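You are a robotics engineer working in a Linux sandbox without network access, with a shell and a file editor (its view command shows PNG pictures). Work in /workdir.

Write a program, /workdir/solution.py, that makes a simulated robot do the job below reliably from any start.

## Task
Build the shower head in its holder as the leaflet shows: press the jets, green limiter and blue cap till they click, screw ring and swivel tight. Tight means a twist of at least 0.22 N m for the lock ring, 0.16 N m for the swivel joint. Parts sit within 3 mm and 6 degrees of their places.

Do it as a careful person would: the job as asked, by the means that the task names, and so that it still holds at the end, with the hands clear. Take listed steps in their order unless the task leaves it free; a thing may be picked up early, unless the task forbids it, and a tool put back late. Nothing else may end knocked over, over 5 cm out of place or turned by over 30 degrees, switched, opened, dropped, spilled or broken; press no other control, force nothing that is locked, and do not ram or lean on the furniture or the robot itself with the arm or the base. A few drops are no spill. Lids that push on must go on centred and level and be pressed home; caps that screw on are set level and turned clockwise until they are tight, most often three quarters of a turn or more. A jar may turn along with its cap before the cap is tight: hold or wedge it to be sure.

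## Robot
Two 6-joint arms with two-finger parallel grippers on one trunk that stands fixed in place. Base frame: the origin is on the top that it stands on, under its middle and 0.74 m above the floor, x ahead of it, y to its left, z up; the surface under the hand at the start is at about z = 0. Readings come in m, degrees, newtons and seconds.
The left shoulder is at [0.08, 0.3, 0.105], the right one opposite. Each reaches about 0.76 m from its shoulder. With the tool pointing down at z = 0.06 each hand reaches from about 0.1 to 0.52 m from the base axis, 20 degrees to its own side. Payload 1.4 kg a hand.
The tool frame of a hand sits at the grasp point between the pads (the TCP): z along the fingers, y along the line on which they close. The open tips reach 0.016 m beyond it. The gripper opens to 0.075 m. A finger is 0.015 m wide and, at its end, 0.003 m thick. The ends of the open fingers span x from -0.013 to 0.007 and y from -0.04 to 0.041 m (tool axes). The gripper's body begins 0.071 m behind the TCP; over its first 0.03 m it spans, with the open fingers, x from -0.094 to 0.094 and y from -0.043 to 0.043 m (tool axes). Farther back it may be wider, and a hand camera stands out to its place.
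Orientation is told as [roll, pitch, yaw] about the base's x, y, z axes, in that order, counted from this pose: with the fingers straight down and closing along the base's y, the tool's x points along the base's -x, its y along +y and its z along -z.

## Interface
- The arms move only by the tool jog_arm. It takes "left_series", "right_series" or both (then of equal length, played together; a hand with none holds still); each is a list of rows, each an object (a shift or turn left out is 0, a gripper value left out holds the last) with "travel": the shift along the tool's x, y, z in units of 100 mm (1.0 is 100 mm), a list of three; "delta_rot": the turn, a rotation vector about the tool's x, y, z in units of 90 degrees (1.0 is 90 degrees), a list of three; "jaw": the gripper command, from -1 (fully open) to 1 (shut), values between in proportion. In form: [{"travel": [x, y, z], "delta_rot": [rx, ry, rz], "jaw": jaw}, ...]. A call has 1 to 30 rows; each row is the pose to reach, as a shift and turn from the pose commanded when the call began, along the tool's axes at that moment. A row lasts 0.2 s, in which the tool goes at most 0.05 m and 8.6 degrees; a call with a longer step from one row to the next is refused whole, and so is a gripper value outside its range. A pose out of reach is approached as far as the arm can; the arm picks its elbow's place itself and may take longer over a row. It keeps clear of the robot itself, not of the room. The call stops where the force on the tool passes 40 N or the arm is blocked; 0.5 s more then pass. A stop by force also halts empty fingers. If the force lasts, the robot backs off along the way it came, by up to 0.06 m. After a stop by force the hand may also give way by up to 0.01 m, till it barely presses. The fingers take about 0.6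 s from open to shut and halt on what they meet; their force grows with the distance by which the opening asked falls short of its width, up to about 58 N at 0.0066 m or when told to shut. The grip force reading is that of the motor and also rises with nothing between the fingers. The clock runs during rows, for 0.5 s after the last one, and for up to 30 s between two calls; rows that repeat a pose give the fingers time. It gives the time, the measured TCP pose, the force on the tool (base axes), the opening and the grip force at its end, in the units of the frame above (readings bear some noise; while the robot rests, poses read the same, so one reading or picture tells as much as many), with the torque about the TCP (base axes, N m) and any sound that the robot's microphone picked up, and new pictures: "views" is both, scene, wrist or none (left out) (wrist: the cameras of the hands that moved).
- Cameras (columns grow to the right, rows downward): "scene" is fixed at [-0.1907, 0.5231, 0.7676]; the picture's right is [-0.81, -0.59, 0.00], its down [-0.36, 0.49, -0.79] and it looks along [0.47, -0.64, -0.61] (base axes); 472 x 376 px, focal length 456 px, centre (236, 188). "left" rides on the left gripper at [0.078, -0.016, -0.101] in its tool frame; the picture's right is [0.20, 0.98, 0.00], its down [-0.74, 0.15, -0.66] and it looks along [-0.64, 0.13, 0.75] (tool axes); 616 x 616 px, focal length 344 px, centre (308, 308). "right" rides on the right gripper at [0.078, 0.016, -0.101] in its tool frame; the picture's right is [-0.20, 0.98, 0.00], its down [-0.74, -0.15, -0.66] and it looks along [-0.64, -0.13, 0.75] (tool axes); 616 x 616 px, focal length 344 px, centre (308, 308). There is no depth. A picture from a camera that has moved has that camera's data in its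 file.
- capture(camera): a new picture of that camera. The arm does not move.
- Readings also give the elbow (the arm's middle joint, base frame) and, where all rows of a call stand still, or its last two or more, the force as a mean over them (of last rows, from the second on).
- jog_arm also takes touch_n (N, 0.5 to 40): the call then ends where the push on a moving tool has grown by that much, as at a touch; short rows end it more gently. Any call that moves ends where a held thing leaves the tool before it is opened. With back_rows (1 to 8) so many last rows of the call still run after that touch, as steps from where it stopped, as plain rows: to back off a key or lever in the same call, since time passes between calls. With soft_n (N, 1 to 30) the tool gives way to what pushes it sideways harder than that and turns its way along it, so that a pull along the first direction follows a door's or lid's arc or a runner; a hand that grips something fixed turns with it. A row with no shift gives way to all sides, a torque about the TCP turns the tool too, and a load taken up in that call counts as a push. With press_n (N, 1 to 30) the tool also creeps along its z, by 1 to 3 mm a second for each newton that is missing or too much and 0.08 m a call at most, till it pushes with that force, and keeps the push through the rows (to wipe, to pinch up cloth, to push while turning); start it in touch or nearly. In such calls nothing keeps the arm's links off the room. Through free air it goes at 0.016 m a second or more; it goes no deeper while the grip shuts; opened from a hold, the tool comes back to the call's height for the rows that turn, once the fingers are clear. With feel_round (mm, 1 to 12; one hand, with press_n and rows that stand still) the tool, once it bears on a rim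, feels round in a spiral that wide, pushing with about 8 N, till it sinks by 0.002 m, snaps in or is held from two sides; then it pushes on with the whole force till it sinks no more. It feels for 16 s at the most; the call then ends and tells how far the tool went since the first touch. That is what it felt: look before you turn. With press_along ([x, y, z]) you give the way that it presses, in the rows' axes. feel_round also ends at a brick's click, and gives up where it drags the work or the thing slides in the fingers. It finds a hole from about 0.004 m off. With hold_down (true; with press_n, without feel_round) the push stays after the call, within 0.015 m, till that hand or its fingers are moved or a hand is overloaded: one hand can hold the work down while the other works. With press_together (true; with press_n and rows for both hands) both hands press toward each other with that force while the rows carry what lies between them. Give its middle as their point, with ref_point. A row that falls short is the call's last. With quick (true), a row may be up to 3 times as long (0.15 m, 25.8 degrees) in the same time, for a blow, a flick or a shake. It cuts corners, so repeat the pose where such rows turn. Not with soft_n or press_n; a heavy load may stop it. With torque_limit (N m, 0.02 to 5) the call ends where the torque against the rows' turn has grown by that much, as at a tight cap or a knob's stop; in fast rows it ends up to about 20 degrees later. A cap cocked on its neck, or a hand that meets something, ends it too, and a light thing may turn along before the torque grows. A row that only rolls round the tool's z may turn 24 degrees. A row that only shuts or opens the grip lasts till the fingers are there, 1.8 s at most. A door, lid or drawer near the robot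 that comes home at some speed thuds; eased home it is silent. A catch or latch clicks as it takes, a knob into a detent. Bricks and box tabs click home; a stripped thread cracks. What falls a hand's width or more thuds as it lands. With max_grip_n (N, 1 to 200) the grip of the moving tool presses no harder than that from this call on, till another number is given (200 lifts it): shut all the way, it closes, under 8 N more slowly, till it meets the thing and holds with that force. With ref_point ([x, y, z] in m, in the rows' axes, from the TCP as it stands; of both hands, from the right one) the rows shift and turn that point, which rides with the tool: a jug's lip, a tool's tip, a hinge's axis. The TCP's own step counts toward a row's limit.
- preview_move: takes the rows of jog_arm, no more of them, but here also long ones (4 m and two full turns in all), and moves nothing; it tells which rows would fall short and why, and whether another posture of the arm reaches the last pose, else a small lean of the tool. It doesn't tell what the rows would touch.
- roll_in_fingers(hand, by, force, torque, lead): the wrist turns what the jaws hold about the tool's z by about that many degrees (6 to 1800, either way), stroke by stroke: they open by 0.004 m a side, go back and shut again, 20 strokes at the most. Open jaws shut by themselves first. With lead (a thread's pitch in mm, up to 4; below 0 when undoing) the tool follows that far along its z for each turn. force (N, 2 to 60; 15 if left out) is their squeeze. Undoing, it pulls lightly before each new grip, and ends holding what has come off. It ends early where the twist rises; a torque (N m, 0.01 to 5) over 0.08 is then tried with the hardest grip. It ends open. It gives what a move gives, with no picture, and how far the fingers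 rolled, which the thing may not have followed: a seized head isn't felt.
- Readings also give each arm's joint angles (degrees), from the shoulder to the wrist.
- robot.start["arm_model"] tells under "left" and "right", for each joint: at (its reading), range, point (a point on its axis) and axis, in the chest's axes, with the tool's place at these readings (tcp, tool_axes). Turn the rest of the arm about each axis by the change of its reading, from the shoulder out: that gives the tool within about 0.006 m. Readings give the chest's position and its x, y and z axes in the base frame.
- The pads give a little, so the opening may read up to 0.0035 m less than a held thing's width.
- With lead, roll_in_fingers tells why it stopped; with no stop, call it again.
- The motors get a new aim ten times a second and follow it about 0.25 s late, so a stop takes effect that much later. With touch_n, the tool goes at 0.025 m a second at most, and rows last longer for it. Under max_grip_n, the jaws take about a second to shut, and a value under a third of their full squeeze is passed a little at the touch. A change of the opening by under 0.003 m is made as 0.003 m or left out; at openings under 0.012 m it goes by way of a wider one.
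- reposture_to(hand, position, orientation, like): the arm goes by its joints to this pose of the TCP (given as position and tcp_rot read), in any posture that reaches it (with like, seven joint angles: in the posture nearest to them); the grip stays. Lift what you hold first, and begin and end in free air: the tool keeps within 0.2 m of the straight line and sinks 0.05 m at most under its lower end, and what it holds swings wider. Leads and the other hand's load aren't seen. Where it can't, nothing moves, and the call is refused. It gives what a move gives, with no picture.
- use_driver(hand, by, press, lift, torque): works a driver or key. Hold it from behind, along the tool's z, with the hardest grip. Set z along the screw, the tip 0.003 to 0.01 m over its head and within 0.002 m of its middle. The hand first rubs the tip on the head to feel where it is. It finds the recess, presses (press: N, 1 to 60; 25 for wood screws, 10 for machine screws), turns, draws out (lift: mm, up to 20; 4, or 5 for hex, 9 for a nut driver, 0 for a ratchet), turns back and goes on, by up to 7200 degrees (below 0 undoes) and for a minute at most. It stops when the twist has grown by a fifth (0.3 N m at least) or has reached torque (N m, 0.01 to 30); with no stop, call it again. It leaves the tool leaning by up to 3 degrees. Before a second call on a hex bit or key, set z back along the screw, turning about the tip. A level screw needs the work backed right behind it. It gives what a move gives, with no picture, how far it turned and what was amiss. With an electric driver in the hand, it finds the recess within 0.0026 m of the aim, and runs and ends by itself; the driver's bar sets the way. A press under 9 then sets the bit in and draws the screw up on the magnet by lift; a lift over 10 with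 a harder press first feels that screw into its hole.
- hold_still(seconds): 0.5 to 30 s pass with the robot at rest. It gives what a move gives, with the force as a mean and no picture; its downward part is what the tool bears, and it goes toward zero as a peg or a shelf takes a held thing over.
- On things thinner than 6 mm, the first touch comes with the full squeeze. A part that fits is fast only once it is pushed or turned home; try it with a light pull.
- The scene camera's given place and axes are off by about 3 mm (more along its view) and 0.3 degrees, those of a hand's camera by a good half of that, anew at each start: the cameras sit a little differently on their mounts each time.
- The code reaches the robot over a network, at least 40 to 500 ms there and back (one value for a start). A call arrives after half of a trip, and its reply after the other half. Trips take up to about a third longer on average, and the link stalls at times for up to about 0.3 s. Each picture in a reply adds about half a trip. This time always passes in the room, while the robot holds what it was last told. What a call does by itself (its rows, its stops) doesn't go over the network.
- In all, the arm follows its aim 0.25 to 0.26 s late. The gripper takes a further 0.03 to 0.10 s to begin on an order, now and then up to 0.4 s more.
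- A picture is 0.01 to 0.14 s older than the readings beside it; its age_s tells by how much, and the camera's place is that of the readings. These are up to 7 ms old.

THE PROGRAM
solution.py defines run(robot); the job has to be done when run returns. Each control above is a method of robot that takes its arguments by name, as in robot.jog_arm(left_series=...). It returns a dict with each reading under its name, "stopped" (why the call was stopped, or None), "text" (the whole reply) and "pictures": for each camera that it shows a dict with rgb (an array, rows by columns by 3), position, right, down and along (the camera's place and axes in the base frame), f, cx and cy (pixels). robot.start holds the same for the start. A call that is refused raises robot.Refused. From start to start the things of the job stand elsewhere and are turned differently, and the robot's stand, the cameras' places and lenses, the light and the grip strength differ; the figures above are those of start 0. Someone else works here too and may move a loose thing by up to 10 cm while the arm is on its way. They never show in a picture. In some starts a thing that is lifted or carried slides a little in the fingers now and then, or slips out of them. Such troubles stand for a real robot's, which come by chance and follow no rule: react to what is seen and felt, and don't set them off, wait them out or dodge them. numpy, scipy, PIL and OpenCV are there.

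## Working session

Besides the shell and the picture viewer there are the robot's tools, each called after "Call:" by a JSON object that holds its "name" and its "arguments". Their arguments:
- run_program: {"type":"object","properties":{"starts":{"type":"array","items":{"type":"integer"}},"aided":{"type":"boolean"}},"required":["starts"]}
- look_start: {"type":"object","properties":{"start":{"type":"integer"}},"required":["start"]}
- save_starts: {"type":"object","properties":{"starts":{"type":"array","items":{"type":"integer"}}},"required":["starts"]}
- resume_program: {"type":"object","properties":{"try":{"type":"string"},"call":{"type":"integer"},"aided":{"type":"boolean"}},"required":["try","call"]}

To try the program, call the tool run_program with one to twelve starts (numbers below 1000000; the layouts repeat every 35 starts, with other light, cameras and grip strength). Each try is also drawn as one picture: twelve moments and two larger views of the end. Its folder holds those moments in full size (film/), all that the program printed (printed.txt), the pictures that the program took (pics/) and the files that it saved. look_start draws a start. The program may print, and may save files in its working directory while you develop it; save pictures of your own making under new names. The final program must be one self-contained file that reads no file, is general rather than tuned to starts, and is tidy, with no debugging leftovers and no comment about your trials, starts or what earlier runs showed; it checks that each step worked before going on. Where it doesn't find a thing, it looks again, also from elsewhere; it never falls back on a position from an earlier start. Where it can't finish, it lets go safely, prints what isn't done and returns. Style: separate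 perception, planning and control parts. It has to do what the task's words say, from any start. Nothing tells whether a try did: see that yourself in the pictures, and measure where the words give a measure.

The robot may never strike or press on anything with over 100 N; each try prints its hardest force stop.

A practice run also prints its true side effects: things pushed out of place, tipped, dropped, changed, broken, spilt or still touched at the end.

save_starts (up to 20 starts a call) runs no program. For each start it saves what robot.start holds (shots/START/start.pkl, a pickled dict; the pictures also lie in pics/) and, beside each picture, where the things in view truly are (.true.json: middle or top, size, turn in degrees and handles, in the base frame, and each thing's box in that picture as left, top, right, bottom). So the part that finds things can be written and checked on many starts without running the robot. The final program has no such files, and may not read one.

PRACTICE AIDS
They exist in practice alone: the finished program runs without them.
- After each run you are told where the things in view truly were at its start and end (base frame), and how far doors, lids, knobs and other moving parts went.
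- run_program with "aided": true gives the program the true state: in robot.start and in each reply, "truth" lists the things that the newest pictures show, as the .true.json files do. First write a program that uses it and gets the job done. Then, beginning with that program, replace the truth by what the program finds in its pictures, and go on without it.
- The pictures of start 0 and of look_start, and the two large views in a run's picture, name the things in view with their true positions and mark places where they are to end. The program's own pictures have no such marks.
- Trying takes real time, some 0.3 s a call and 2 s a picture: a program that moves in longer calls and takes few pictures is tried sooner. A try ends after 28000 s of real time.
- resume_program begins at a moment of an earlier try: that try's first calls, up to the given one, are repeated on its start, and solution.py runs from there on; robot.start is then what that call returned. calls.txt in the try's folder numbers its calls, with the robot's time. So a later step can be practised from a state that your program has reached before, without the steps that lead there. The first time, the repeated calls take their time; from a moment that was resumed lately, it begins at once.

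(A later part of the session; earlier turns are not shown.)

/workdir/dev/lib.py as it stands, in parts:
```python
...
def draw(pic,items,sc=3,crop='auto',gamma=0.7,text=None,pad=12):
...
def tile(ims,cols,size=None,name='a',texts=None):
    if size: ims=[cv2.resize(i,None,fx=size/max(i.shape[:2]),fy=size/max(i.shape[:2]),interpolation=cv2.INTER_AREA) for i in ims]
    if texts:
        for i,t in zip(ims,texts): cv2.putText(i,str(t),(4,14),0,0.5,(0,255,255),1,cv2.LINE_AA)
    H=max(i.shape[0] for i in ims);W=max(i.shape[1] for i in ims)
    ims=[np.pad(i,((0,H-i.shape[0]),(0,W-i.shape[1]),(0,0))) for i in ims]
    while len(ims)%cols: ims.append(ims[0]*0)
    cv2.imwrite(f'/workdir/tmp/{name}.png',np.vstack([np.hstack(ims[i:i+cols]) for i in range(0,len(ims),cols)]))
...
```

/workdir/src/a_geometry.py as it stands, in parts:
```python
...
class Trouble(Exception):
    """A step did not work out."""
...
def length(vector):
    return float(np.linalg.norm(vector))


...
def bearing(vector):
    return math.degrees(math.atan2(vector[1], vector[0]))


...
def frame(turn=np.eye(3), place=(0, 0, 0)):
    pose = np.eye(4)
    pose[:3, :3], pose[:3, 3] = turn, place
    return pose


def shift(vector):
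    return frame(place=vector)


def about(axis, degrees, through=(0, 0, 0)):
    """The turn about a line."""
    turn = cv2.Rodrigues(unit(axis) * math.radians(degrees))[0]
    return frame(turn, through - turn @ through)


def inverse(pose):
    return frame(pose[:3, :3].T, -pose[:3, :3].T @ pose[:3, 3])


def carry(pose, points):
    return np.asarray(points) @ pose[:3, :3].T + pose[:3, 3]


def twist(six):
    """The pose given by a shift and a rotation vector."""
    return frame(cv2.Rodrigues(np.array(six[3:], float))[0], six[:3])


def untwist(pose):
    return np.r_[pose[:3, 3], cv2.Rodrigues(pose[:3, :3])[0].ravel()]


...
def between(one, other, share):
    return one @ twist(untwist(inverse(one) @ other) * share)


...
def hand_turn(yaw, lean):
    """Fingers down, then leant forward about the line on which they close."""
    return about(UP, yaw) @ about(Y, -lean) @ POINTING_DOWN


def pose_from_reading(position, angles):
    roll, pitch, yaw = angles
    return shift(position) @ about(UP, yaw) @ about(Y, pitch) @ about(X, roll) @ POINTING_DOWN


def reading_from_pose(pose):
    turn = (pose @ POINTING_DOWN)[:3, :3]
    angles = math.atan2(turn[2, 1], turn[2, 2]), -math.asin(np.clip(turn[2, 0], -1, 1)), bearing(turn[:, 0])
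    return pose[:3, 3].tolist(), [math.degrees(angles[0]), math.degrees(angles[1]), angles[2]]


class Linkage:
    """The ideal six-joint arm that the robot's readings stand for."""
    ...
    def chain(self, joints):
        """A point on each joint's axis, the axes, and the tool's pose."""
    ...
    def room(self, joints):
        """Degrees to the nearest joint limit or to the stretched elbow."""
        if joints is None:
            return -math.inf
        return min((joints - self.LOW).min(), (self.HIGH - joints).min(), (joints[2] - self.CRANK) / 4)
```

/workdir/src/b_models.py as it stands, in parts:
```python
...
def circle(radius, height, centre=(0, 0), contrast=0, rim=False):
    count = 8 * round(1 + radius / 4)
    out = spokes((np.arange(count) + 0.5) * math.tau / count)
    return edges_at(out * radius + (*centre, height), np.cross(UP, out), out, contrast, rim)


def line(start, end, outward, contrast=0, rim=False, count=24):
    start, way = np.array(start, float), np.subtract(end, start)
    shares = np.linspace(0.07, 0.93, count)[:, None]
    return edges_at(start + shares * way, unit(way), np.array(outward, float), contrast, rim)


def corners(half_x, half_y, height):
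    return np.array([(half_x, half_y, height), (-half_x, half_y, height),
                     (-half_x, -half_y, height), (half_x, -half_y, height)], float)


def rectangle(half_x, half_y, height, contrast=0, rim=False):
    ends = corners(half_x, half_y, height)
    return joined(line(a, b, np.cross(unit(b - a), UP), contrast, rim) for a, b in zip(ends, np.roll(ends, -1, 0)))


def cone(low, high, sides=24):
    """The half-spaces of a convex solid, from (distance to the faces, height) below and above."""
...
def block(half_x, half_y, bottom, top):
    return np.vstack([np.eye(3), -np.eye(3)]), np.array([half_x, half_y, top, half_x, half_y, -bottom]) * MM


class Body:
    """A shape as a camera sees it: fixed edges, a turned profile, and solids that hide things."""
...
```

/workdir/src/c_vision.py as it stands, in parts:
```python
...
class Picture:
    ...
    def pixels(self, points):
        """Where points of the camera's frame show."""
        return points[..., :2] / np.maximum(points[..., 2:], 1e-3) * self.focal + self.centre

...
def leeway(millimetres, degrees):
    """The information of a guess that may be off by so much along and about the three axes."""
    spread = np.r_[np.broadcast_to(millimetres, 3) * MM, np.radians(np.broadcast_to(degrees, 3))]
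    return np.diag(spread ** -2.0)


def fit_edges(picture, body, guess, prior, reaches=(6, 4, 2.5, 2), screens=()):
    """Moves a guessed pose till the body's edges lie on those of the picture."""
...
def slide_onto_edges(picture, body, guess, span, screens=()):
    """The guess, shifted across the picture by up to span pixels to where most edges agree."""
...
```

```bash
cd /workdir; cat >> src/b_models.py <<'E'


def holder_body(bare=True):
    """The holder with the face plate; a bare plate still shows its holes and the foot of its stem."""
    edges = [circle(4, 13.4, corner[:2], -1) for corner in corners(55, 82, 0)]
    edges += [rectangle(73.7, 89.7, 10.5, 1, rim=True)]
    solids = [block(73.7, 89.7, 0, 10.5), block(60, 60, 10.5, 20), block(72, 40, 10.5, 17), block(40, 72, 10.5, 17),
              cone((13.7, 20), (13.7, 33.6)), cone((9.9, 33.6), (9.9, 93))]
    if bare:
        edges += [circle(9.76, 20, corner[:2], 1) for corner in corners(34, 34, 0)]
        edges += [rectangle(60, 60, 20, -1), circle(13.85, 20), circle(6.3, 94), circle(9.15, 94)]
    return Body(edges, solids)


def finger_point(side, width, finger, x, out, z):
    """A point of a finger (+1 or -1), counted outward from its inner face, in the tool's frame."""
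    return np.array([x, finger * (1 if side == "right" else -1) * (width / MM / 2 + out), z])


FINGER_LINES = {
    1: [((6.2, 2.6, 16.7), (6.05, 7.4, -9.5), 1), ((6.05, 7.7, -11.3), (5.6, 24.9, -51.4), 1),
        ((-7.4, -0.35, 11.9), (-44, 2.1, -27.4), -1), ((-6, 0.1, 14.2), (5.1, 0.1, 14.7), -1)],
    -1: [((5.6, 2.7, 16.45), (5.8, 6.9, -8.3), 1), ((5.9, 6.4, -8.9), (6.3, 21.9, -47.2), 1),
         ((-7.2, -0.45, 14.3), (-44, 1.5, -27.7), -1), ((-6, 0.05, 16), (5.1, 0.1, 16.2), -1)]}
FINGER_PIECES = [
    [(6, 0, 16.3), (-6, 0, 16.3), (6, 2.8, 16.3), (6, 7.4, -10), (6, 0, -10), (-29, 0, -10)],
    [(6, 7.4, -10), (6, 0, -10), (-29, 0, -10), (6, 26, -52), (6, 26, -69), (6, 0, -69), (-84, 2, -69)]]


def fingers_body(side, width):
    return Body([line(finger_point(side, width, finger, *start), finger_point(side, width, finger, *end),
                      finger_point(side, 0, finger, 0, out, 0), 1, count=8 + round(abs(end[2] - start[2]) / 3))
                 for finger, lines in FINGER_LINES.items() for start, end, out in lines])
E
cat > src/d_calibration.py <<'E'
# =============================================================================
# Perception: where a hand and its camera truly are
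# =============================================================================

def cover_gripper(picture, side, width, mount):
    """Marks the pixels that show the gripper; mount is the camera's pose in the tool's frame."""
    mask = np.zeros(picture.covered.shape, np.uint8)
    for finger, piece in itertools.product((1, -1), FINGER_PIECES):
        points = np.array([finger_point(side, width, finger, *point) for point in piece]) * MM
        hull = cv2.convexHull(np.rint(picture.pixels(carry(inverse(mount), points))).astype(np.int32))
        cv2.fillConvexPoly(mask, hull, 1)
    palm = np.array([(-94, -60, -67), (-94, 60, -67), (8, 60, -67), (8, -60, -67), (20, -60, -130), (20, 60, -130)])
    cv2.fillConvexPoly(mask, cv2.convexHull(np.rint(picture.pixels(carry(inverse(mount), palm * MM))).astype(np.int32)), 1)
    picture.covered = cv2.dilate(mask, np.ones((5, 5), np.uint8)) > 0


def measure_mount(side, shots, told):
    """The camera's pose in the tool's frame, from pictures of the fingers at several openings."""
    prior = leeway(2, 0.17)
    total, pull = prior.copy(), np.zeros(6)
    for picture, width in shots:
        match = fit_edges(picture, fingers_body(side, width), inverse(told), prior, (14, 10, 6, 4, 2.5, 2))
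        if match.quality > 0.5:
            total += match.information
            pull += (match.information + prior) @ untwist(told @ match.pose)
            total, pull = total + prior * (len(shots) > 1), pull
    return inverse(inverse(told) @ twist(np.linalg.solve(total, pull)))


class Calibration:
    """Learns from views of the holder how an arm differs from its readings.

    The values are the joints' zero errors, their sag, and errors of the arm's stand and of its tool.
    """

    USUAL = np.radians(np.r_[np.zeros(6), 0.3, 0.0, 0.35, np.zeros(12)])
    SPREAD = np.r_[np.radians([1, 1.2, 1.2, 3.5, 3.5, 3.5, 0.25, 0.4, 0.3]),
                   0.02, 0.02, 0.007, np.radians([0.7, 1, 3]), 0.002, 0.002, 0.002, np.radians([0.25, 0.25, 0.25])]
    VIEW_ERROR = np.linalg.inv(leeway(0.4, 0.15))

    def __init__(self, linkage, mount):
        self.linkage, self.mount = linkage, mount
        self.views = []
        self.adopt(self.USUAL, np.diag(self.SPREAD ** 2))

    def adopt(self, values, covariance):
        self.values, self.covariance = values, covariance
        self.stand = shift(self.linkage.root) @ twist(values[9:15]) @ shift(-self.linkage.root)
        self.tool = twist(values[15:21])

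    @staticmethod
    def loads(joints):
        """The weight that bears on each joint, in units of its own."""
        upper, fore, wrist = np.sin(np.radians(np.cumsum(joints[1:4]) - (0, Linkage.CRANK, 0)))
        loads = np.zeros((6, 3))
        loads[1:4] = np.diag([upper + 0.6 * fore + 0.15 * wrist, 0.6 * fore + 0.15 * wrist, wrist])
        return loads

    def errors(self, joints):
        return np.degrees(self.values[:6] + self.loads(joints) @ self.values[6:9])

    def pose(self, joints):
        """The tool's true pose."""
        return self.stand @ self.linkage.pose(joints + self.errors(joints)) @ self.tool

    def camera(self, joints):
        return self.pose(joints) @ self.mount

    def solve(self, pose):
        """The joint readings at which the tool truly has this pose."""
        true = self.linkage.solve(inverse(self.stand) @ pose @ inverse(self.tool))
        return None if true is None else true - self.errors(true - np.degrees(self.values[:6]))

    def slopes(self, joints, thing):
        """How a thing seen from these joints seems to move, in its own frame, with each value."""
        points, axes, _ = self.linkage.chain(joints + self.errors(joints))
        tool = self.pose(joints)

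        def turns(points, axes):
            return np.hstack([np.cross(axes, thing[:3, 3] - points) @ thing[:3, :3], axes @ thing[:3, :3]]).T

        def shifts(axes):
            return np.hstack([axes @ thing[:3, :3], np.zeros((3, 3))]).T

        of_joints = turns(carry(self.stand, points), axes @ self.stand[:3, :3].T)
        return np.hstack([of_joints, of_joints @ self.loads(joints), shifts(np.eye(3)),
                          turns(self.linkage.root, np.eye(3)), shifts(tool[:3, :3].T),
                          turns(tool[:3, 3], tool[:3, :3].T)])

    def doubt(self, joints, thing):
        """The covariance with which a thing of known pose is foreseen in the picture."""
        slopes = self.slopes(joints, thing)
        return slopes @ self.covariance @ slopes.T + self.VIEW_ERROR

    def learn(self, joints, match, thing):
        weight = match.information @ np.linalg.inv(np.eye(6) + self.VIEW_ERROR @ match.information)
        self.views.append((joints, match.pose, thing, weight))
        for _ in range(3 if len(self.views) < 8 else 1):
            total = np.diag(self.SPREAD ** -2.0)
            pull = total @ (self.USUAL - self.values)
            for joints, seen, thing, weight in self.views:
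                miss = untwist(inverse(thing) @ self.camera(joints) @ seen)
                slopes = self.slopes(joints, thing)
                trust = 1 if len(self.views) < 6 or seen is match.pose else 1 / math.sqrt(1 + miss @ weight @ miss / 20)
                total += trust * slopes.T @ weight @ slopes
                pull -= trust * slopes.T @ weight @ miss
            self.adopt(self.values + np.linalg.solve(total, pull), np.linalg.inv(total))
E
cat > tmp/t.py <<'E'
exec(open('/workdir/dev/lib.py').read())
PLAY=np.array([.17,.05,.03,.04,.07,.05]); LAG=np.array([.3,.7,.65,.5,.45,.45])
ims=[]
for run,c,h in(('007_start33',(0.36,-0.008),'right'),('007_start17',(0.36,-0.108),'right'),('007_start0',(0.31,-0.258),'left')):
    L=pickle.load(open(f'runs/{run}/log.pkl','rb')); H=shift((*c,0)); K=Linkage(h); body=holder_body()
    shots=[]
    for e in L:
        if e['tag']=='jaw' and e['h']==h:
            r=pickle.load(open(f"runs/{run}/shot{e['n']:03d}.pkl",'rb')); p=Picture(r['pictures'][h]); shots.append((p,r[h+'_width']))
            told=inverse(pose_from_reading(r[h+'_position'],r[h+'_tcp_rot']))@p.told
    mount=measure_mount(h,shots[:4],told); print(run,'mount',(mount-told)[:3,3]*1e3,[ (measure_mount(h,[s],told)-told)[:3,3]*1e3 for s in shots[:4]])
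    cal=Calibration(K,mount); t0=time.time()
    for e in L:
        if e['tag']!='view' or e['h']!=h: continue
        r=pickle.load(open(f"runs/{run}/shot{e['n']:03d}.pkl",'rb')); p=Picture(r['pictures'][h]); cover_gripper(p,h,r[h+'_width'],mount)
        q=K.solve(frame(e['meas'][1],e['meas'][0])); q=q-PLAY*np.clip((K.solve(frame(e['cmd'][1],e['cmd'][0]))-q)/(LAG*.55),-1,1)
        guess=inverse(cal.camera(q))@H; D=cal.doubt(q,H); sd=np.sqrt(np.diag(D)); span=min(50,3+2.5*max(sd[:3])*344/guess[2,3])
        m=max((fit_edges(p,body,slide_onto_edges(p,body,about(UP,a)@guess,span),leeway(10,4),(10,6,4,2.5,2) if span>12 else (4,2.5,2)) for a in((-3,0,3) if span>20 else (0,))),key=lambda m:m.quality)
        miss=untwist(inverse(H)@cal.camera(q)@m.pose)
        print(e['n'],round(span),round(m.quality,2),m.count,miss*[1e3,1e3,1e3,57,57,57],sd*[1e3,1e3,1e3,57,57,57])
        if m.quality>.6 and m.count>80: cal.learn(q,m,H)
        if len(cal.views)==3 and len(ims)<3: p.rgb[p.covered]*=[1,.6,1.]; p.rgb[p.covered]+=[.15,0,.15]; ims.append(draw(p,[(body,m.pose)],sc=2,crop=None))
        if len(cal.views)>=14: break
    print(time.time()-t0,np.degrees(cal.values[:9]),cal.values[9:12]*1e3,np.degrees(cal.values[12:15]),cal.values[15:18]*1e3)
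tile(ims[:2],2,800)
E
python3 tmp/t.py
```

```text
007_start33 mount [ 1.56 -0.64 -0.07] [array([ 1.59, -0.71, -0.22]), array([ 1.61, -0.65, -0.14]), array([ 1.54, -0.63,  0.04]), array([ 1.5 , -0.61,  0.21])]
1 50 0.95 327 [-0.43 -2.33 -2.24 -0.05  0.93 -1.35] [35.31 34.89 16.13  3.79  3.83  4.69]
2 7 0.93 349 [-0.47  0.57 -0.1   0.11  0.01  0.03] [1.05 0.84 0.69 0.23 0.24 0.22]
3 9 0.87 267 [-0.08 -0.19  1.24  0.12 -0.18  0.08] [2.13 2.44 2.75 0.38 0.48 0.21]
4 9 0.85 319 [ 0.44  0.82 -1.05  0.16 -0.08 -0.04] [1.86 1.83 2.39 0.37 0.39 0.2 ]
5 6 0.93 332 [ 0.5   0.09 -0.25 -0.07 -0.04 -0.01] [0.81 0.78 0.59 0.22 0.23 0.18]
6 5 0.91 306 [-0.09 -0.42 -0.24  0.02 -0.   -0.  ] [0.6  0.76 0.48 0.21 0.19 0.17]
7 4 0.93 330 [ 0.19  0.21 -0.17 -0.11 -0.09 -0.02] [0.54 0.54 0.53 0.19 0.18 0.17]
8 5 0.91 327 [-0.14 -0.33  0.69  0.03  0.    0.06] [0.99 0.64 0.66 0.18 0.21 0.17]
9 5 0.93 354 [-0.97  0.1  -0.35 -0.1   0.28 -0.01] [0.56 0.58 0.49 0.19 0.19 0.16]
10 5 0.93 365 [ 0.08 -0.34 -0.01 -0.02  0.06 -0.02] [0.52 0.69 0.48 0.2  0.19 0.16]
11 4 0.87 343 [-0.4   0.42 -0.01  0.08  0.06  0.18] [0.49 0.51 0.47 0.17 0.17 0.16]
12 4 0.91 308 [ 0.19  0.35  0.3  -0.02  0.02 -0.04] [0.51 0.53 0.46 0.16 0.16 0.16]
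13 4 0.93 308 [-0.11 -0.42 -0.18  0.01  0.08  0.  ] [0.43 0.44 0.42 0.16 0.16 0.16]
14 5 0.91 335 [ 0.19  0.13  0.27 -0.05  0.03 -0.03] [0.48 0.48 0.47 0.17 0.17 0.16]
0.6426806449890137 [-0.01 -0.36  0.25 -0.55  0.12 -1.4   0.18  0.    0.26] [-1.89  1.77 -1.77] [-0.21 -0.29 -0.06] [-0.43 -0.34 -1.45]
007_start17 mount [-0.84  0.93 -2.59] [array([-0.79,  0.9 , -2.8 ]), array([-0.79,  0.96, -2.61]), array([-1.11,  0.94, -2.09]), array([-1.03,  0.97, -2.2 ])]
1 50 0.94 326 [10.07  2.99  5.46 -1.59 -4.07  2.38] [33.86 34.07 15.07  3.69  3.91  4.69]
2 6 0.93 335 [-0.37  0.21  0.02  0.03 -0.1  -0.09] [0.93 0.92 0.67 0.26 0.24 0.23]
3 17 0.89 395 [-0.64  1.11  0.2   0.42  0.27  0.24] [3.72 4.18 1.65 0.56 0.5  0.24]
4 6 0.91 354 [ 0.15  0.03 -1.17  0.11 -0.14  0.03] [0.68 0.88 0.85 0.24 0.24 0.19]
5 8 0.74 353 [ 0.18  0.15 -1.97 -0.3   0.05 -0.02] [2.07 2.24 2.22 0.58 0.48 0.21]
6 6 0.9 332 [-0.44  0.71  0.36  0.25  0.09  0.02] [0.73 0.53 0.47 0.22 0.22 0.17]
7 4 0.88 298 [ 0.27  0.55 -0.49  0.18 -0.24  0.13] [0.51 0.49 0.49 0.17 0.18 0.16]
8 5 0.9 311 [ 0.78  0.31 -0.34  0.24 -0.11  0.03] [0.5  0.54 0.49 0.17 0.19 0.16]
9 5 0.83 355 [ 0.38 -0.12 -0.23  0.02 -0.3   0.  ] [0.54 0.56 0.6  0.18 0.18 0.16]
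10 5 0.88 370 [ 0.58  0.    0.09 -0.1  -0.   -0.19] [0.61 0.57 0.45 0.17 0.17 0.16]
11 5 0.92 323 [-0.44  0.97 -0.17  0.22  0.05  0.06] [0.59 0.51 0.44 0.19 0.18 0.16]
12 5 0.87 335 [0.39 0.61 0.47 0.21 0.07 0.06] [0.46 0.47 0.48 0.17 0.17 0.16]
13 4 0.86 358 [-0.07  0.23 -0.27  0.15 -0.04  0.07] [0.46 0.46 0.43 0.16 0.17 0.16]
14 4 0.82 311 [-1.33 -1.15  0.61 -0.32  0.33  0.09] [0.47 0.55 0.55 0.16 0.19 0.16]
0.640660285949707 [-0.14  0.31  0.86  2.34 -3.64  1.55  0.34  0.13  0.54] [12.71 -1.85 -0.84] [-0.3  -0.87 -1.33] [-0.36 -0.47 -1.79]
007_start0 mount [-2.21  2.37  2.14] [array([-2.21,  2.62,  2.02]), array([-2.16,  2.52,  2.07]), array([-2.16,  2.37,  2.22]), array([-2.07,  2.32,  2.09])]
37 50 0.87 329 [ -9.18  12.72 -15.39   2.16   0.98  -3.26] [48.21 38.73 27.71  3.88  3.72  4.7 ]
38 18 0.77 348 [-1.25 -2.18  1.62 -0.56  0.03  0.23] [ 5.07  5.14 10.02  1.11  0.84  0.43]
39 6 0.86 343 [ 0.3  -0.17 -0.47  0.11 -0.07  0.04] [0.87 1.09 1.32 0.24 0.27 0.23]
40 5 0.84 359 [ 0.14 -0.47  0.33 -0.15  0.15 -0.04] [1.02 0.92 0.81 0.21 0.22 0.2 ]
41 4 0.82 327 [ 0.03 -0.73 -0.61 -0.31  0.07  0.07] [0.51 0.68 0.52 0.19 0.2  0.18]
42 5 0.81 359 [ 0.72 -0.11  0.5  -0.14  0.09  0.1 ] [0.61 0.73 0.57 0.19 0.19 0.18]
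43 4 0.81 372 [-0.38  0.29  0.33 -0.01  0.02 -0.03] [0.56 0.66 0.7  0.17 0.18 0.18]
44 4 0.78 260 [ 2.97  2.68 -0.58  0.29 -0.21  0.33] [0.61 0.89 0.71 0.19 0.23 0.17]
45 4 0.82 370 [-0.75  0.38  0.47 -0.04  0.06  0.05] [0.46 0.51 0.47 0.17 0.17 0.17]
46 4 0.8 348 [-1.56 -0.22  1.   -0.11  0.06 -0.14] [0.51 0.63 0.56 0.17 0.17 0.17]
47 4 0.77 332 [-0.95  0.92  0.67 -0.24 -0.15 -0.22] [0.54 0.64 0.51 0.17 0.17 0.17]
48 4 0.84 343 [-0.42  0.95  0.19  0.15 -0.08  0.1 ] [0.51 0.56 0.51 0.17 0.17 0.17]
49 4 0.88 328 [ 0.31 -0.4   0.27  0.1  -0.02 -0.11] [0.55 0.62 0.57 0.18 0.19 0.17]
50 4 0.81 371 [-1.4  -0.08 -0.08 -0.09  0.15 -0.09] [0.45 0.48 0.48 0.16 0.17 0.16]
0.6343588829040527 [ 0.02  0.23 -1.16 -1.24  1.32  3.17  0.28  0.04  0.31] [-10.34  -0.06  -0.79] [ 0.1  -0.4  -0.14] [-0.01 -1.01 -0.26]
```

View /workdir/tmp/a.png

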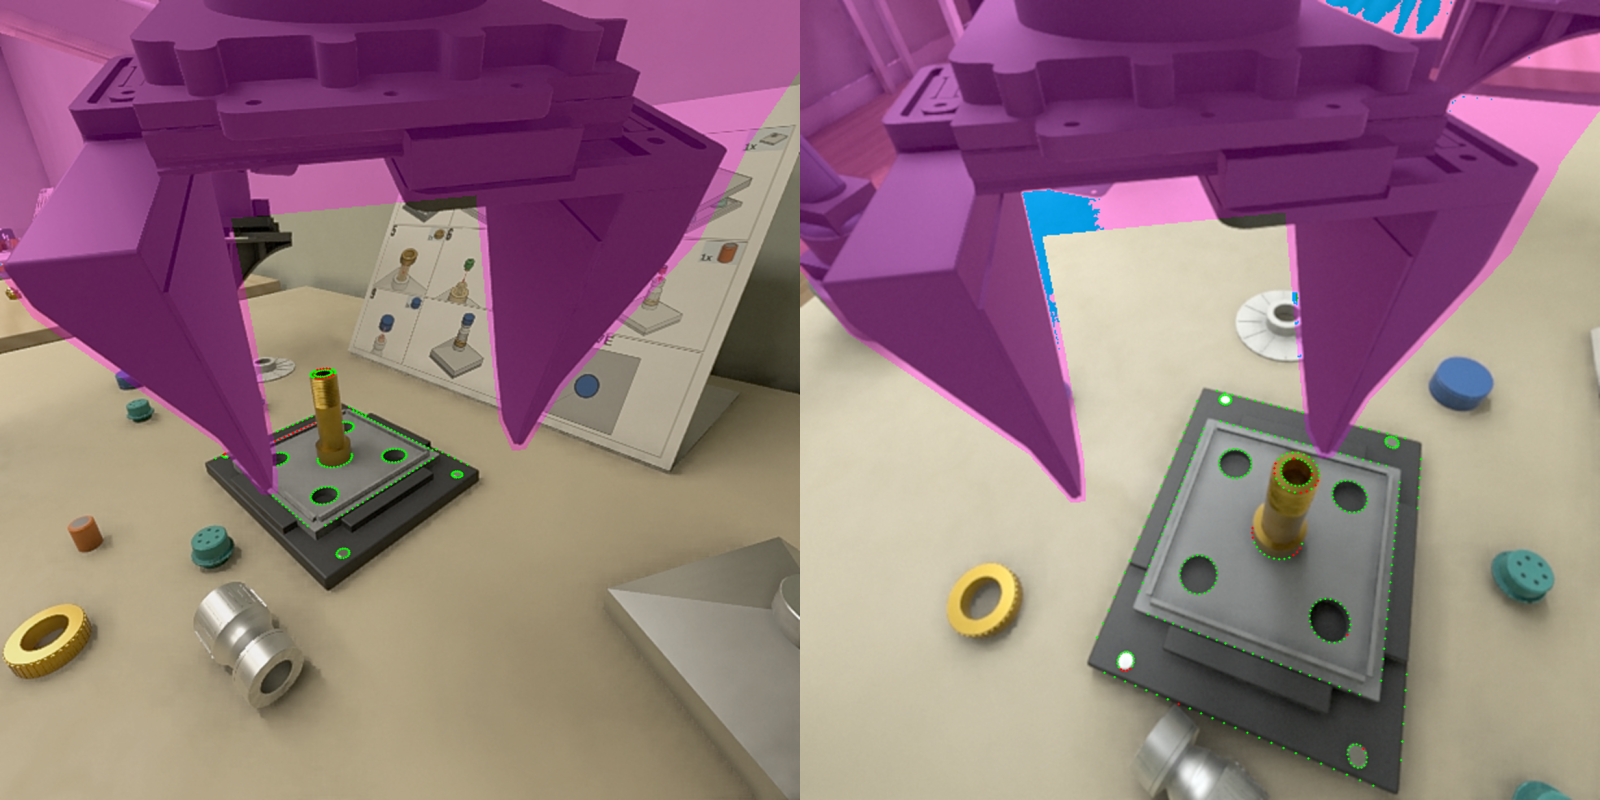

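```bash
cd /workdir; python3 - <<'E'
import re
s=open('src/d_calibration.py').read()
a=s.index('    prior = leeway(2, 0.17)'); b=s.index('class Calibration')
s=s[:a]+'''    reaches = (14, 10, 6, 4, 2.5, 2)
    matches = [fit_edges(picture, fingers_body(side, width), inverse(told), leeway(2, 0.17), reaches)
               for picture, width in shots]
    errors = [untwist(told @ match.pose) for match in matches if match.quality > 0.5]
    return twist(-np.median(errors, axis=0)) @ told if errors else told


'''+s[b:]
open('src/d_calibration.py','w').write(s)
E
cat > src/f_space.py <<'E'
# =============================================================================
# Planning: free space and routes through it
# =============================================================================

def row_of_balls(start, end, radius, count):
    return np.c_[np.linspace(start, end, count), np.full(count, radius)]


FINGER_BALLS = np.vstack([
    row_of_balls((4, 1.5, 14.5), (4, 5.5, -10), 2, 5), row_of_balls((-4.5, 1.5, 14.5), (-27, 2, -10), 2, 6),
    row_of_balls((3, 8, -17), (2, 22, -52), 4, 5), row_of_balls((-32, 3, -18), (-86, 10, -68), 4, 9),
    row_of_balls((-12, 5, -20), (-40, 14, -58), 6, 4), row_of_balls((0, 20, -66), (-84, 20, -70), 8, 5)])
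PALM_BALLS = np.vstack([
    *(row_of_balls((x, -34, -81), (x, 34, -81), 12, 4) for x in (-6, -31, -57, -83)),
    row_of_balls((-44, 0, -105), (-44, 0, -165), 36, 3), row_of_balls((0, 4, -122), (62, 13, -114), 9, 4),
    [(84, 16, -108, 17)]])


def arm_balls(calibration, joints, width, load=None):
    """Balls (x, y, z, radius) that fill a hand, what it holds and its arm beyond the shoulder."""
    side = "right" if calibration.linkage.sign > 0 else "left"
    parts = [PALM_BALLS * (1, calibration.linkage.sign, 1, 1) * MM]
    parts += [(FINGER_BALLS + (0, width / MM / 2, 0, 0)) * (1, finger, 1, 1) * MM for finger in (1, -1)]
    hand = np.vstack(parts if load is None else [*parts, load])
    points, axes, tool = calibration.linkage.chain(joints + calibration.errors(joints))
    hand[:, :3] = carry(tool @ calibration.tool, hand[:, :3])
    _, shoulder, elbow, knuckle, centre, _ = points
    motor = centre - axes[4] * calibration.linkage.sign * 0.05
    links = [row_of_balls(shoulder + (elbow - shoulder) * 0.4, elbow, 0.05, 4), row_of_balls(elbow, knuckle, 0.05, 6),
             [(*motor, 0.042)]]
    balls = np.vstack([hand, *links])
    balls[:, :3] = carry(calibration.stand, balls[:, :3])
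    return balls


class Space:
    """What an arm has to keep clear of: the table, convex solids, and balls."""

    def __init__(self, things, balls):
        normals, limits = [UP[None]], [np.zeros(1)]
        for solids, pose in things:
            for own_normals, own_limits in solids:
                normals.append(own_normals @ pose[:3, :3].T)
                limits.append(own_limits + normals[-1] @ pose[:3, 3])
        self.firsts = np.cumsum([0] + [len(each) for each in limits[:-1]])
        self.normals, self.limits, self.balls = np.vstack(normals), np.concatenate(limits), balls

    def gaps(self, balls):
        """The least distance from these balls to the table, and to everything else."""
        heights = self.normals @ balls[:, :3].T - self.limits[:, None]
        to_solids = (np.maximum.reduceat(heights, self.firsts) - balls[:, 3]).min(1)
        squares = (balls[:, :3] ** 2).sum(1)[:, None] + (self.balls[:, :3] ** 2).sum(1)
        apart = np.sqrt(np.abs(squares - 2 * balls[:, :3] @ self.balls[:, :3].T)) - balls[:, 3:] - self.balls[:, 3]
        return to_solids[0], min(to_solids[1:].min(initial=1), apart.min(initial=1))


class Router:
    """Finds routes in joint space for one arm with a given opening and load."""

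    REACH = np.array([0.45, 0.45, 0.4, 0.25, 0.18, 0.12]) * math.pi / 180

    def __init__(self, calibration, space, width, load=None):
        self.calibration, self.space, self.width, self.load = calibration, space, width, load
        self.random = np.random.default_rng(0)

    def gaps(self, joints):
        return self.space.gaps(arm_balls(self.calibration, joints, self.width, self.load))

    def gap(self, joints):
        return min(self.gaps(joints))

    def span(self, one, other):
        return np.linalg.norm((other - one) * self.REACH, axis=-1)

    def route(self, start, goal, margin):
        """Joint positions from start to goal; the margin narrows toward an end that is tighter."""
        ends = [(joints, self.gap(joints) - 1 * MM) for joints in (start, goal)]

        def spare(joints):
            return self.gap(joints) - min(margin, *(gap + 0.15 * self.span(end, joints) for end, gap in ends))

        def free(one, other):
            done, whole = 0.0, self.span(one, other)
            while done < whole:
                left = spare(one + (other - one) * done / whole)
                if left < 0:
                    return False
                done += max(left * 0.7, 6 * MM)
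            return True

        if free(start, goal):
            return [goal]
        trees = [[[start]], [[goal]]]
        low, high = Linkage.LOW + (5, 30, 30, 60, 30, 5), Linkage.HIGH - (5, 30, 25, 3, 30, 5)
        for attempt in range(900):
            near = start + (goal - start) * self.random.uniform()
            spread = np.array([8, 14, 14, 14, 8, 12]) * (0.5 + attempt / 60)
            via = np.clip(near + self.random.normal(size=6) * np.minimum(spread, 50), low, high)
            if spare(via) < 0:
                continue
            joins = []
            for tree in trees:
                nearest = sorted(tree, key=lambda branch: len(branch) * 0.04 + self.span(branch[-1], via))[:2]
                joins.append(next((branch for branch in nearest if free(branch[-1], via)), None))
                if joins[-1]:
                    tree.append(joins[-1] + [via])
            if all(joins):
                return self.shortened(joins[0] + [via] + joins[1][::-1], free)[1:]
        raise Trouble("no free route for the arm")

    @staticmethod
    def shortened(points, free):
        for share, index in itertools.product((1, 0.5, 0.5, 0.3), range(1, len(points) - 1)):
            before, point, after = points[index - 1:index + 2]
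            moved = point + ((before + after) / 2 - point) * share
            if free(before, moved) and free(moved, after):
                points[index] = moved
        return points
E
cat > src/h_arm.py <<'E'
# =============================================================================
# Control: one arm
# =============================================================================

OPEN = 0.075


class Arm:
    """Moves an arm by its true pose, making up for the friction and play of its joints."""

    PLAY = np.array([0.17, 0.05, 0.03, 0.04, 0.07, 0.05])
    LAG = np.array([0.3, 0.7, 0.65, 0.5, 0.45, 0.45])

    def __init__(self, robot, side):
        self.robot, self.side, self.linkage = robot, side, Linkage(side)
        self.opening, self.lag = OPEN, np.array([self.LAG, -self.LAG])
        told = pose_from_reading(robot.start[f"{side}_position"], robot.start[f"{side}_tcp_rot"])
        self.aim = self.linkage.solve(told)
        self.note(robot.start)
        self.told_mount = inverse(told) @ Picture(robot.start["pictures"][side]).told
        self.calibration = Calibration(self.linkage, self.told_mount)

    def note(self, reply):
        side, self.reply = self.side, reply
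        reading = self.linkage.solve(pose_from_reading(reply[f"{side}_position"], reply[f"{side}_tcp_rot"]))
        self.reading = np.delete(reply[f"{side}_joint angles"], 2) if reading is None else reading
        self.joints = self.reading - self.PLAY * np.clip((self.aim - self.reading) / (0.55 * self.LAG), -1, 1)
        self.width = reply[f"{side}_width"]

    @property
    def pose(self):
        return self.calibration.pose(self.joints)

    def picture(self):
        """What the hand's camera shows now."""
        if self.side not in (self.reply.get("pictures") or {}):
            self.note(self.robot.capture(camera=self.side))
        picture = Picture(self.reply["pictures"][self.side])
        cover_gripper(picture, self.side, self.width, self.calibration.mount)
        picture.joints, picture.pose = self.joints, self.calibration.camera(self.joints)
        return picture

    def send(self, aims, look=False, **options):
        """Plays joint aims as rows; True if all of them ran."""
        for first in range(0, len(aims), 30):
            batch, back = aims[first:first + 30], inverse(self.linkage.pose(self.aim))
            steps = [untwist(back @ self.linkage.pose(aim)) for aim in batch]
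            rows = [{"travel": (step[:3] * 10).tolist(), "delta_rot": (step[3:] * 2 / math.pi).tolist(),
                     "jaw": 1 - 2 * self.opening / OPEN} for step in steps]
            views = "wrist" if look and first + 30 >= len(aims) else "none"
            reply = self.robot.jog_arm(**{f"{self.side}_series": rows}, views=views, **options)
            self.aim = batch[-1]
            self.note(reply)
            if reply["stopped"]:
                return False
        return True

    def take_aim(self):
        """Makes the robot's aim known again; the hand must be in free air."""
        self.aim = np.clip(self.reading, Linkage.LOW + 0.5, Linkage.HIGH - 0.5)
        position, orientation = reading_from_pose(self.linkage.pose(self.aim))
        self.note(self.robot.reposture_to(hand=self.side, position=position, orientation=orientation))

    def aims_for(self, goals):
        """Aims that lead each joint's goal by what it trails when it moves that way."""
        aims, aim, at = [], self.aim, self.joints
        for goal in goals:
            moving = np.abs(goal - at) > 0.06
            lead = np.where(goal > at, self.lag[0] + self.PLAY, self.lag[1] - self.PLAY)
            aim, at = np.where(moving, goal + lead, aim), np.where(moving, goal, at)
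            aims.append(np.clip(aim, Linkage.LOW + 0.2, Linkage.HIGH - 0.2))
        return aims

    def paced(self, aims, stride):
        """The aims with others between them, so that no row is longer than the stride or turns too far."""
        rows = []
        for one, other in zip([self.aim, *aims], aims):
            count = 1
            while True:
                stops = np.linspace(one, other, count + 1)
                poses = [self.linkage.pose(stop) for stop in stops]
                steps = [untwist(inverse(a) @ b) for a, b in zip(poses, poses[1:])]
                excess = max(max(length(step[:3]) / stride, length(step[3:]) / 0.14) for step in steps)
                if excess <= 1:
                    break
                count = max(count + 1, int(count * excess))
            rows += list(stops[1:])
        return rows

    def follow(self, goals, stride=0.035, look=False, rest=0, **options):
        """Passes through joint goals."""
        before = self.joints if len(goals) < 2 else goals[-2]
        rows = self.paced(self.aims_for(goals), stride)
        return self.send(rows + rows[-1:] * max(rest, look), look, **options)

    def line_to(self, pose, spacing=0.008):
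        """Joint goals along the straight line to a true pose."""
        start = self.pose
        step = untwist(inverse(start) @ pose)
        count = 1 + int(max(length(step[:3]) / spacing, length(step[3:]) / 0.1))
        goals = [self.calibration.solve(between(start, pose, (index + 1) / count)) for index in range(count)]
        if min(map(self.linkage.room, goals)) < -1:
            raise Trouble("a pose is out of reach")
        return goals

    def grip(self, opening, force=200, look=False):
        self.opening = opening
        return self.send([self.aim] * 2, look, max_grip_n=force)
E
python3 - <<'E'
import json,glob,numpy as np
for s in range(35):
    seen={}
    for f in glob.glob(f'/workdir/shots/{s}/pics/*.true.json'):
        d=json.load(open(f)); d=d if isinstance(d,list) else d.get('things',d)
        for t in d: seen[(t['name'],tuple(t['centre'][:2]))]=np.hypot(t['centre'][0]-.06,t['centre'][1]+.3)
    o={}
    for (n,c),r in seen.items(): o.setdefault(n.split()[-1][:4],[]).append(round(float(r),2))
    if len(seen)>=13: print(s,' '.join(f'{k}:{",".join(map(str,sorted(v)))}' for k,v in sorted(o.items()) if k!='leaf'))
E
```

```text
1 cap:0.45 filt:0.7 inse:0.21,0.46,0.53,0.73 join:0.19 limi:0.44 plat:0.36 ring:0.27 shel:0.39 spre:0.5
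3 cap:0.45 filt:0.45 inse:0.39,0.4,0.5,0.63 join:0.36 limi:0.24 plat:0.36 ring:0.11 shel:0.35 spre:0.57
4 cap:0.58 filt:0.64 inse:0.28,0.39,0.57,0.65 join:0.29 limi:0.23 plat:0.36 ring:0.13 shel:0.4 spre:0.51
6 cap:0.6 filt:0.51 inse:0.28,0.46,0.6,0.66 join:0.14 limi:0.22 plat:0.36 ring:0.25 shel:0.37 spre:0.53
7 cap:0.66 filt:0.75 inse:0.3,0.31,0.42,0.57 join:0.23 limi:0.17 plat:0.42 ring:0.36 shel:0.46 spre:0.61
8 cap:0.68 filt:0.39 inse:0.61,0.7,0.72,0.76 join:0.19 limi:0.19 plat:0.41 ring:0.48 shel:0.43 spre:0.58
9 cap:0.48 filt:0.44 inse:0.24,0.38,0.63,0.67 join:0.32 limi:0.19 plat:0.35 ring:0.55 shel:0.27 spre:0.38
11 cap:0.4 filt:0.34 inse:0.23,0.41,0.45,0.7 join:0.64 limi:0.49 plat:0.59 ring:0.7 shel:0.82 spre:0.55
12 cap:0.48 filt:0.36 inse:0.24,0.27,0.44,0.53 join:0.17 limi:0.44 plat:0.31 ring:0.19 shel:0.4 spre:0.46
14 cap:0.42 filt:0.5 inse:0.18,0.27,0.44,0.49 join:0.58 limi:0.33 plat:0.38 ring:0.27 shel:0.51 spre:0.6
15 cap:0.4 filt:0.27 inse:0.19,0.45,0.46,0.5 join:0.17 limi:0.45 plat:0.31 ring:0.43 shel:0.39 spre:0.57
16 cap:0.58 filt:0.57 inse:0.29,0.51,0.6,0.67 join:0.44 limi:0.19 plat:0.42 ring:0.42 shel:0.28 spre:0.73
17 cap:0.52 filt:0.61 inse:0.27,0.45,0.48,0.63 join:0.3 limi:0.21 plat:0.36 ring:0.19 shel:0.34 spre:0.45
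18 cap:0.22 filt:0.28 inse:0.39,0.39,0.41,0.46 join:0.11 limi:0.28 plat:0.3 ring:0.21 shel:0.44 spre:0.45
19 cap:0.47 filt:0.67 inse:0.54,0.59,0.6,0.69 join:0.47 limi:0.2 plat:0.42 ring:0.22 shel:0.29 spre:0.33
20 cap:0.17 filt:0.31 inse:0.1,0.23,0.32,0.44 join:0.15 limi:0.33 plat:0.2 ring:0.26 shel:0.48 spre:0.35
21 cap:0.29 filt:0.37 inse:0.13,0.22,0.28,0.38 join:0.4 limi:0.39 plat:0.25 ring:0.28 shel:0.42 spre:0.51
23 cap:0.41 filt:0.4 inse:0.18,0.48,0.6,0.64 join:0.32 limi:0.42 plat:0.36 ring:0.22 shel:0.36 spre:0.47
24 cap:0.45 filt:0.26 inse:0.46,0.5,0.55,0.55 join:0.23 limi:0.18 plat:0.36 ring:0.24 shel:0.31 spre:0.55
26 cap:0.54 filt:0.45 inse:0.23,0.45,0.51,0.6 join:0.24 limi:0.29 plat:0.36 ring:0.19 shel:0.41 spre:0.3
27 cap:0.46 filt:0.57 inse:0.13,0.19,0.6,0.71 join:0.39 limi:0.45 plat:0.35 ring:0.29 shel:0.39 spre:0.51
29 cap:0.43 filt:0.5 inse:0.21,0.37,0.44,0.46 join:0.14 limi:0.19 plat:0.31 ring:0.32 shel:0.23 spre:0.55
30 cap:0.69 filt:0.35 inse:0.32,0.53,0.57,0.66 join:0.47 limi:0.24 plat:0.42 ring:0.17 shel:0.38 spre:0.76
33 cap:0.69 filt:0.38 inse:0.34,0.56,0.58,0.77 join:0.26 limi:0.19 plat:0.42 ring:0.3 shel:0.35 spre:0.67
34 cap:0.24 filt:0.27 inse:0.38,0.45,0.5,0.55 join:0.48 limi:0.74 plat:0.57 ring:0.73 shel:0.74 spre:0.42
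```

```bash
cd /workdir; cat > dev/harness.py <<'E'
exec(open('/workdir/dev/lib.py').read())
class Rec:
    """records every call"""
    def __init__(s,robot,first=0):
        s._r=robot; s.start=robot.start; s.Refused=robot.Refused; s.n=first; s.truth={}; s.f=open('calls.pkl','wb'); s.keep('start',{},robot.start)
    def keep(s,name,kw,r):
        d=dict(r); d['pictures']={c:{**p,'rgb':cv2.imencode('.png',p['rgb'],[cv2.IMWRITE_PNG_COMPRESSION,1])[1]} for c,p in (r.get('pictures') or {}).items()}
        pickle.dump((s.n,name,kw,d),s.f); s.f.flush(); s.last=r
    def __getattr__(s,name):
        def call(**kw):
            s.n+=1; r=getattr(s._r,name)(**kw); s.keep(name,kw,r); return r
        return call
def load_calls(run):
    f=open(glob.glob(f'/workdir/runs/{run}*')[0]+'/calls.pkl','rb'); out={}
    while True:
        try: n,name,kw,d=pickle.load(f)
        except EOFError: return out
        out[n]=(name,kw,d)
def decode(d): return {**d,'pictures':{c:{**p,'rgb':cv2.imdecode(p['rgb'],1)} for c,p in d['pictures'].items()}}
def extra(r): return ' | '.join(l for l in r['text'].split('\n') if not l.startswith(('left_','right_','chest','clock','right joints allow','left joints allow')))
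def save_arm(arm,name,**more):
    cal=arm.calibration
    pickle.dump(dict(n=arm.robot.n,arm={k:v for k,v in vars(arm).items() if k not in('robot','linkage','calibration','reply')},cal=(cal.mount,cal.views,cal.values,cal.covariance),more=more),open(f'/workdir/tmp/{name}.pkl','wb'))
    print('saved',name,'at call',arm.robot.n)
def load_arm(robot,name):
    d=pickle.load(open(f'/workdir/tmp/{name}.pkl','rb')); arm=Arm.__new__(Arm); vars(arm).update(d['arm']); arm.robot=Rec(robot,d['n']); arm.linkage=Linkage(arm.side)
    arm.calibration=Calibration(arm.linkage,d['cal'][0]); arm.calibration.views=d['cal'][1]; arm.calibration.adopt(*d['cal'][2:]); arm.note(robot.start)
    return arm,d['more']
def truth_space(truth,skip=()):
    things=[]
    for i,t in enumerate(truth):
        if i in skip: continue
        c=t['centre']; P=shift((c[0],c[1],0))@about(UP,t['yaw']); s=np.array(t['size'])*1000
        if t['name']=='leaflet': things.append(([block(s[0]/2,s[1]/2,0,60),block(s[0]/2,s[1]/2-35,0,265)],P))
        elif 'plate' in t['name']: things.append((holder_body().solids,P@about(UP,90)))
        elif 'shell' in t['name']: things.append(([block(60,60,0,12),cone((60,12),(17,36),4),cone((18,30),(18,48),8)],P))
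        elif 'swivel' in t['name']: things.append(([cone((30,0),(30,32),8)],P))
        else: things.append(([cone((s[0]/2,0),(s[0]/2,s[2]),12)],P))
    return Space(things,np.array([[0,0,.03,.06],[-.02,0,.15,.04],[.06,-.3,.04,.06],[.06,.3,.04,.06]]))
def travel(arm,space,pose,look=False,load=None,margin=.015):
    q=arm.calibration.solve(pose); r=Router(arm.calibration,space,arm.width,load).route(arm.joints,q,margin)
    return arm.follow(r,look=look)
def view_holder(arm,H,body,learn=True):
    p=arm.picture(); cal=arm.calibration; guess=inverse(p.pose)@H; sd=np.sqrt(np.diag(cal.doubt(p.joints,H))); span=min(50,3+2.5*max(sd[:3])*344/guess[2,3])
    m=max((fit_edges(p,body,slide_onto_edges(p,body,about(UP,a)@guess,span),leeway(10,4),(10,6,4,2.5,2) if span>12 else (4,2.5,2)) for a in((-3,0,3) if span>20 else (0,))),key=lambda m:m.quality)
    if learn and m.quality>.6 and m.count>80: cal.learn(p.joints,m,H)
    return m,untwist(inverse(H)@p.pose@m.pose)*[1e3,1e3,1e3,57,57,57]
def status(arm,tag='',goal=None):
    r=arm.reply; h=arm.side; P=arm.pose
    e='' if goal is None else f'err {(P-goal)[:3,3]*1e3} {untwist(P@inverse(goal))[3:]*57.3}'
    print(f"#{arm.robot.n} {tag} p {P[:3,3]*1e3} {e} F {r[h+'_contact_force']} T {r[h+'_torque']} w {r[h+'_width']} g {r[h+'_grasp_force']} {r['stopped'] or ''} {extra(r)}")
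E
cat > solution.py <<'E'
exec(open('/workdir/dev/harness.py').read())
def run(robot):
    rec=Rec(robot); arm=Arm(rec,'right'); rng=np.random.default_rng(0)
    seen={}
    for f in glob.glob(f'/workdir/shots/18/pics/*.true.json'):
        for t in json.load(open(f)): seen[(t['name'],tuple(t['centre'][:2]))]=t
    truth=list(seen.values()); space=truth_space(truth)
    c=[t for t in truth if 'plate' in t['name']][0]['centre']; H=shift((c[0],c[1],0)); body=holder_body()
    arm.take_aim(); shots=[]
    for w in(.075,.055,.04,.025):
        arm.grip(w,look=True); shots.append((arm.picture(),arm.width))
    arm.grip(OPEN); arm.calibration.mount=measure_mount('right',shots,arm.told_mount)
    def views(c,N,zs,gap,off=(18,35)):
        out=[]; az=bearing(np.array(c)-arm.linkage.root); R=Router(arm.calibration,space,OPEN)
        for i in range(3000):
            yaw=az+rng.uniform(-90,90); lean=rng.uniform(-10,35); z=rng.uniform(*zs)
            back=(z+.1)*math.tan(math.radians(lean+rng.uniform(*off)))-.1
            P=shift(np.array([c[0],c[1],z])+about(UP,yaw)[:3,:3]@[-back,rng.uniform(-.01,.01),0])@hand_turn(yaw,lean)
            q=arm.calibration.solve(P)
            if arm.linkage.room(q)>3 and R.gap(q)>gap: out.append((yaw,P))
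            if len(out)>=N: break
        return [P for _,P in sorted(out,key=lambda a:a[0])]
    for P in views(c,10,(.12,.22),.04):
        travel(arm,space,P,look=True,margin=.03); m,e=view_holder(arm,H,body); print(rec.n,round(m.quality,2),m.count,e)
    save_arm(arm,'cal18',H=H,truth=truth); obs=[]; done=set()
    for t in truth:
        if t['name'] in done or 'plate' in t['name'] or 'leaf' in t['name']: continue
        done.add(t['name'])
        for P in views(t['centre'],9,(.025,.08),.012,(15,42)):
            try: travel(arm,space,P,look=True)
            except Trouble as e: print(e); continue
            p=arm.picture(); obs.append((t['name'],rec.n,p.joints,[u for u in arm.reply['truth']]))
            if arm.reply['stopped'] or extra(arm.reply): status(arm)
    pickle.dump(obs,open('obs.pkl','wb'))
E
python3 -c "
import json;print(json.load(open('/workdir/shots/18/pics/000_scene.true.json'))[:2])"
```

```text
Traceback (most recent call last):
  File "<string>", line 2, in <module>
    import json;print(json.load(open('/workdir/shots/18/pics/000_scene.true.json'))[:2])
                      ~~~~~~~~~~~~~~~~~~~~~~~~~~~~~~~~~~~~~~~~~~~~~~~~~~~~~~~~~~~~~^^^^
KeyError: slice(None, 2, None)
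```

Call:
{"name": "run_program", "arguments": {"starts": [18], "aided": true}}

```text
start 18: the program crashed; ended at 0 s after 0 calls; force stops 0; side effects: none; picture: runs/008_start18/film.png
truly, at the start (base frame, m): water spreader middle [0.291, 0.082, 0.007], turned -106.0 degrees; back shell middle [0.327, -0.649, 0.024], turned -5.0 degrees; grit filter middle [0.252, -0.099, 0.011], turned -1.0 degrees; jet insert middle [0.472, -0.317, 0.01], turned 177.0 degrees; jet insert middle [0.34, -0.027, 0.01], turned 34.0 degrees; jet insert middle [0.432, -0.168, 0.01], turned -76.0 degrees; jet insert middle [0.411, -0.001, 0.01], turned 146.0 degrees; lock ring middle [0.234, -0.419, 0.006], turned -162.0 degrees; flow limiter middle [0.179, -0.552, 0.008], turned -127.0 degrees; swivel joint middle [0.154, -0.356, 0.016], turned -60.0 degrees; dust cap middle [0.236, -0.169, 0.009], turned 133.0 degrees; shower face plate middle [0.36, -0.308, 0.053], turned -90.0 degrees; leaflet middle [0.615, -0.281, 0.133], turned -92.0 degrees
truly, at the end (base frame, m): water spreader middle [0.291, 0.082, 0.007], turned -106.0 degrees; back shell middle [0.327, -0.649, 0.024], turned -5.0 degrees; grit filter middle [0.252, -0.099, 0.011], turned -1.0 degrees; jet insert middle [0.472, -0.317, 0.01], turned 177.0 degrees; jet insert middle [0.34, -0.027, 0.01], turned 34.0 degrees; jet insert middle [0.432, -0.168, 0.01], turned -76.0 degrees; jet insert middle [0.411, -0.001, 0.01], turned 146.0 degrees; lock ring middle [0.234, -0.419, 0.006], turned -162.0 degrees; flow limiter middle [0.179, -0.552, 0.008], turned -127.0 degrees; swivel joint middle [0.154, -0.356, 0.016], turned -60.0 degrees; dust cap middle [0.236, -0.169, 0.009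], turned 133.0 degrees; shower face plate middle [0.36, -0.308, 0.053], turned -90.0 degrees; leaflet middle [0.615, -0.281, 0.133], turned -92.0 degrees
Traceback (most recent call last):
  File "solution.py", line 6, in run
    for t in json.load(open(f)): seen[(t['name'],tuple(t['centre'][:2]))]=t
                                       ~^^^^^^^^
TypeError: string indices must be integers, not 'str'
```

```bash
cd /workdir; sed -i "s/for t in json.load(open(f)): seen/for t in json.load(open(f))['things']: seen/" solution.py; python3 -c "
import json;d=json.load(open('/workdir/shots/18/pics/000_scene.true.json'));print(d.keys(),d['things'][:1])"
```

```text
dict_keys(['time_s', 'things']) [{'name': 'water spreader', 'centre': [0.291, 0.082, 0.007], 'size': [0.08, 0.08, 0.014], 'yaw': -106.0, 'tilt': 0, 'foot_top_z': [0.0, 0.014], 'box': [108, 129, 136, 155]}]
```

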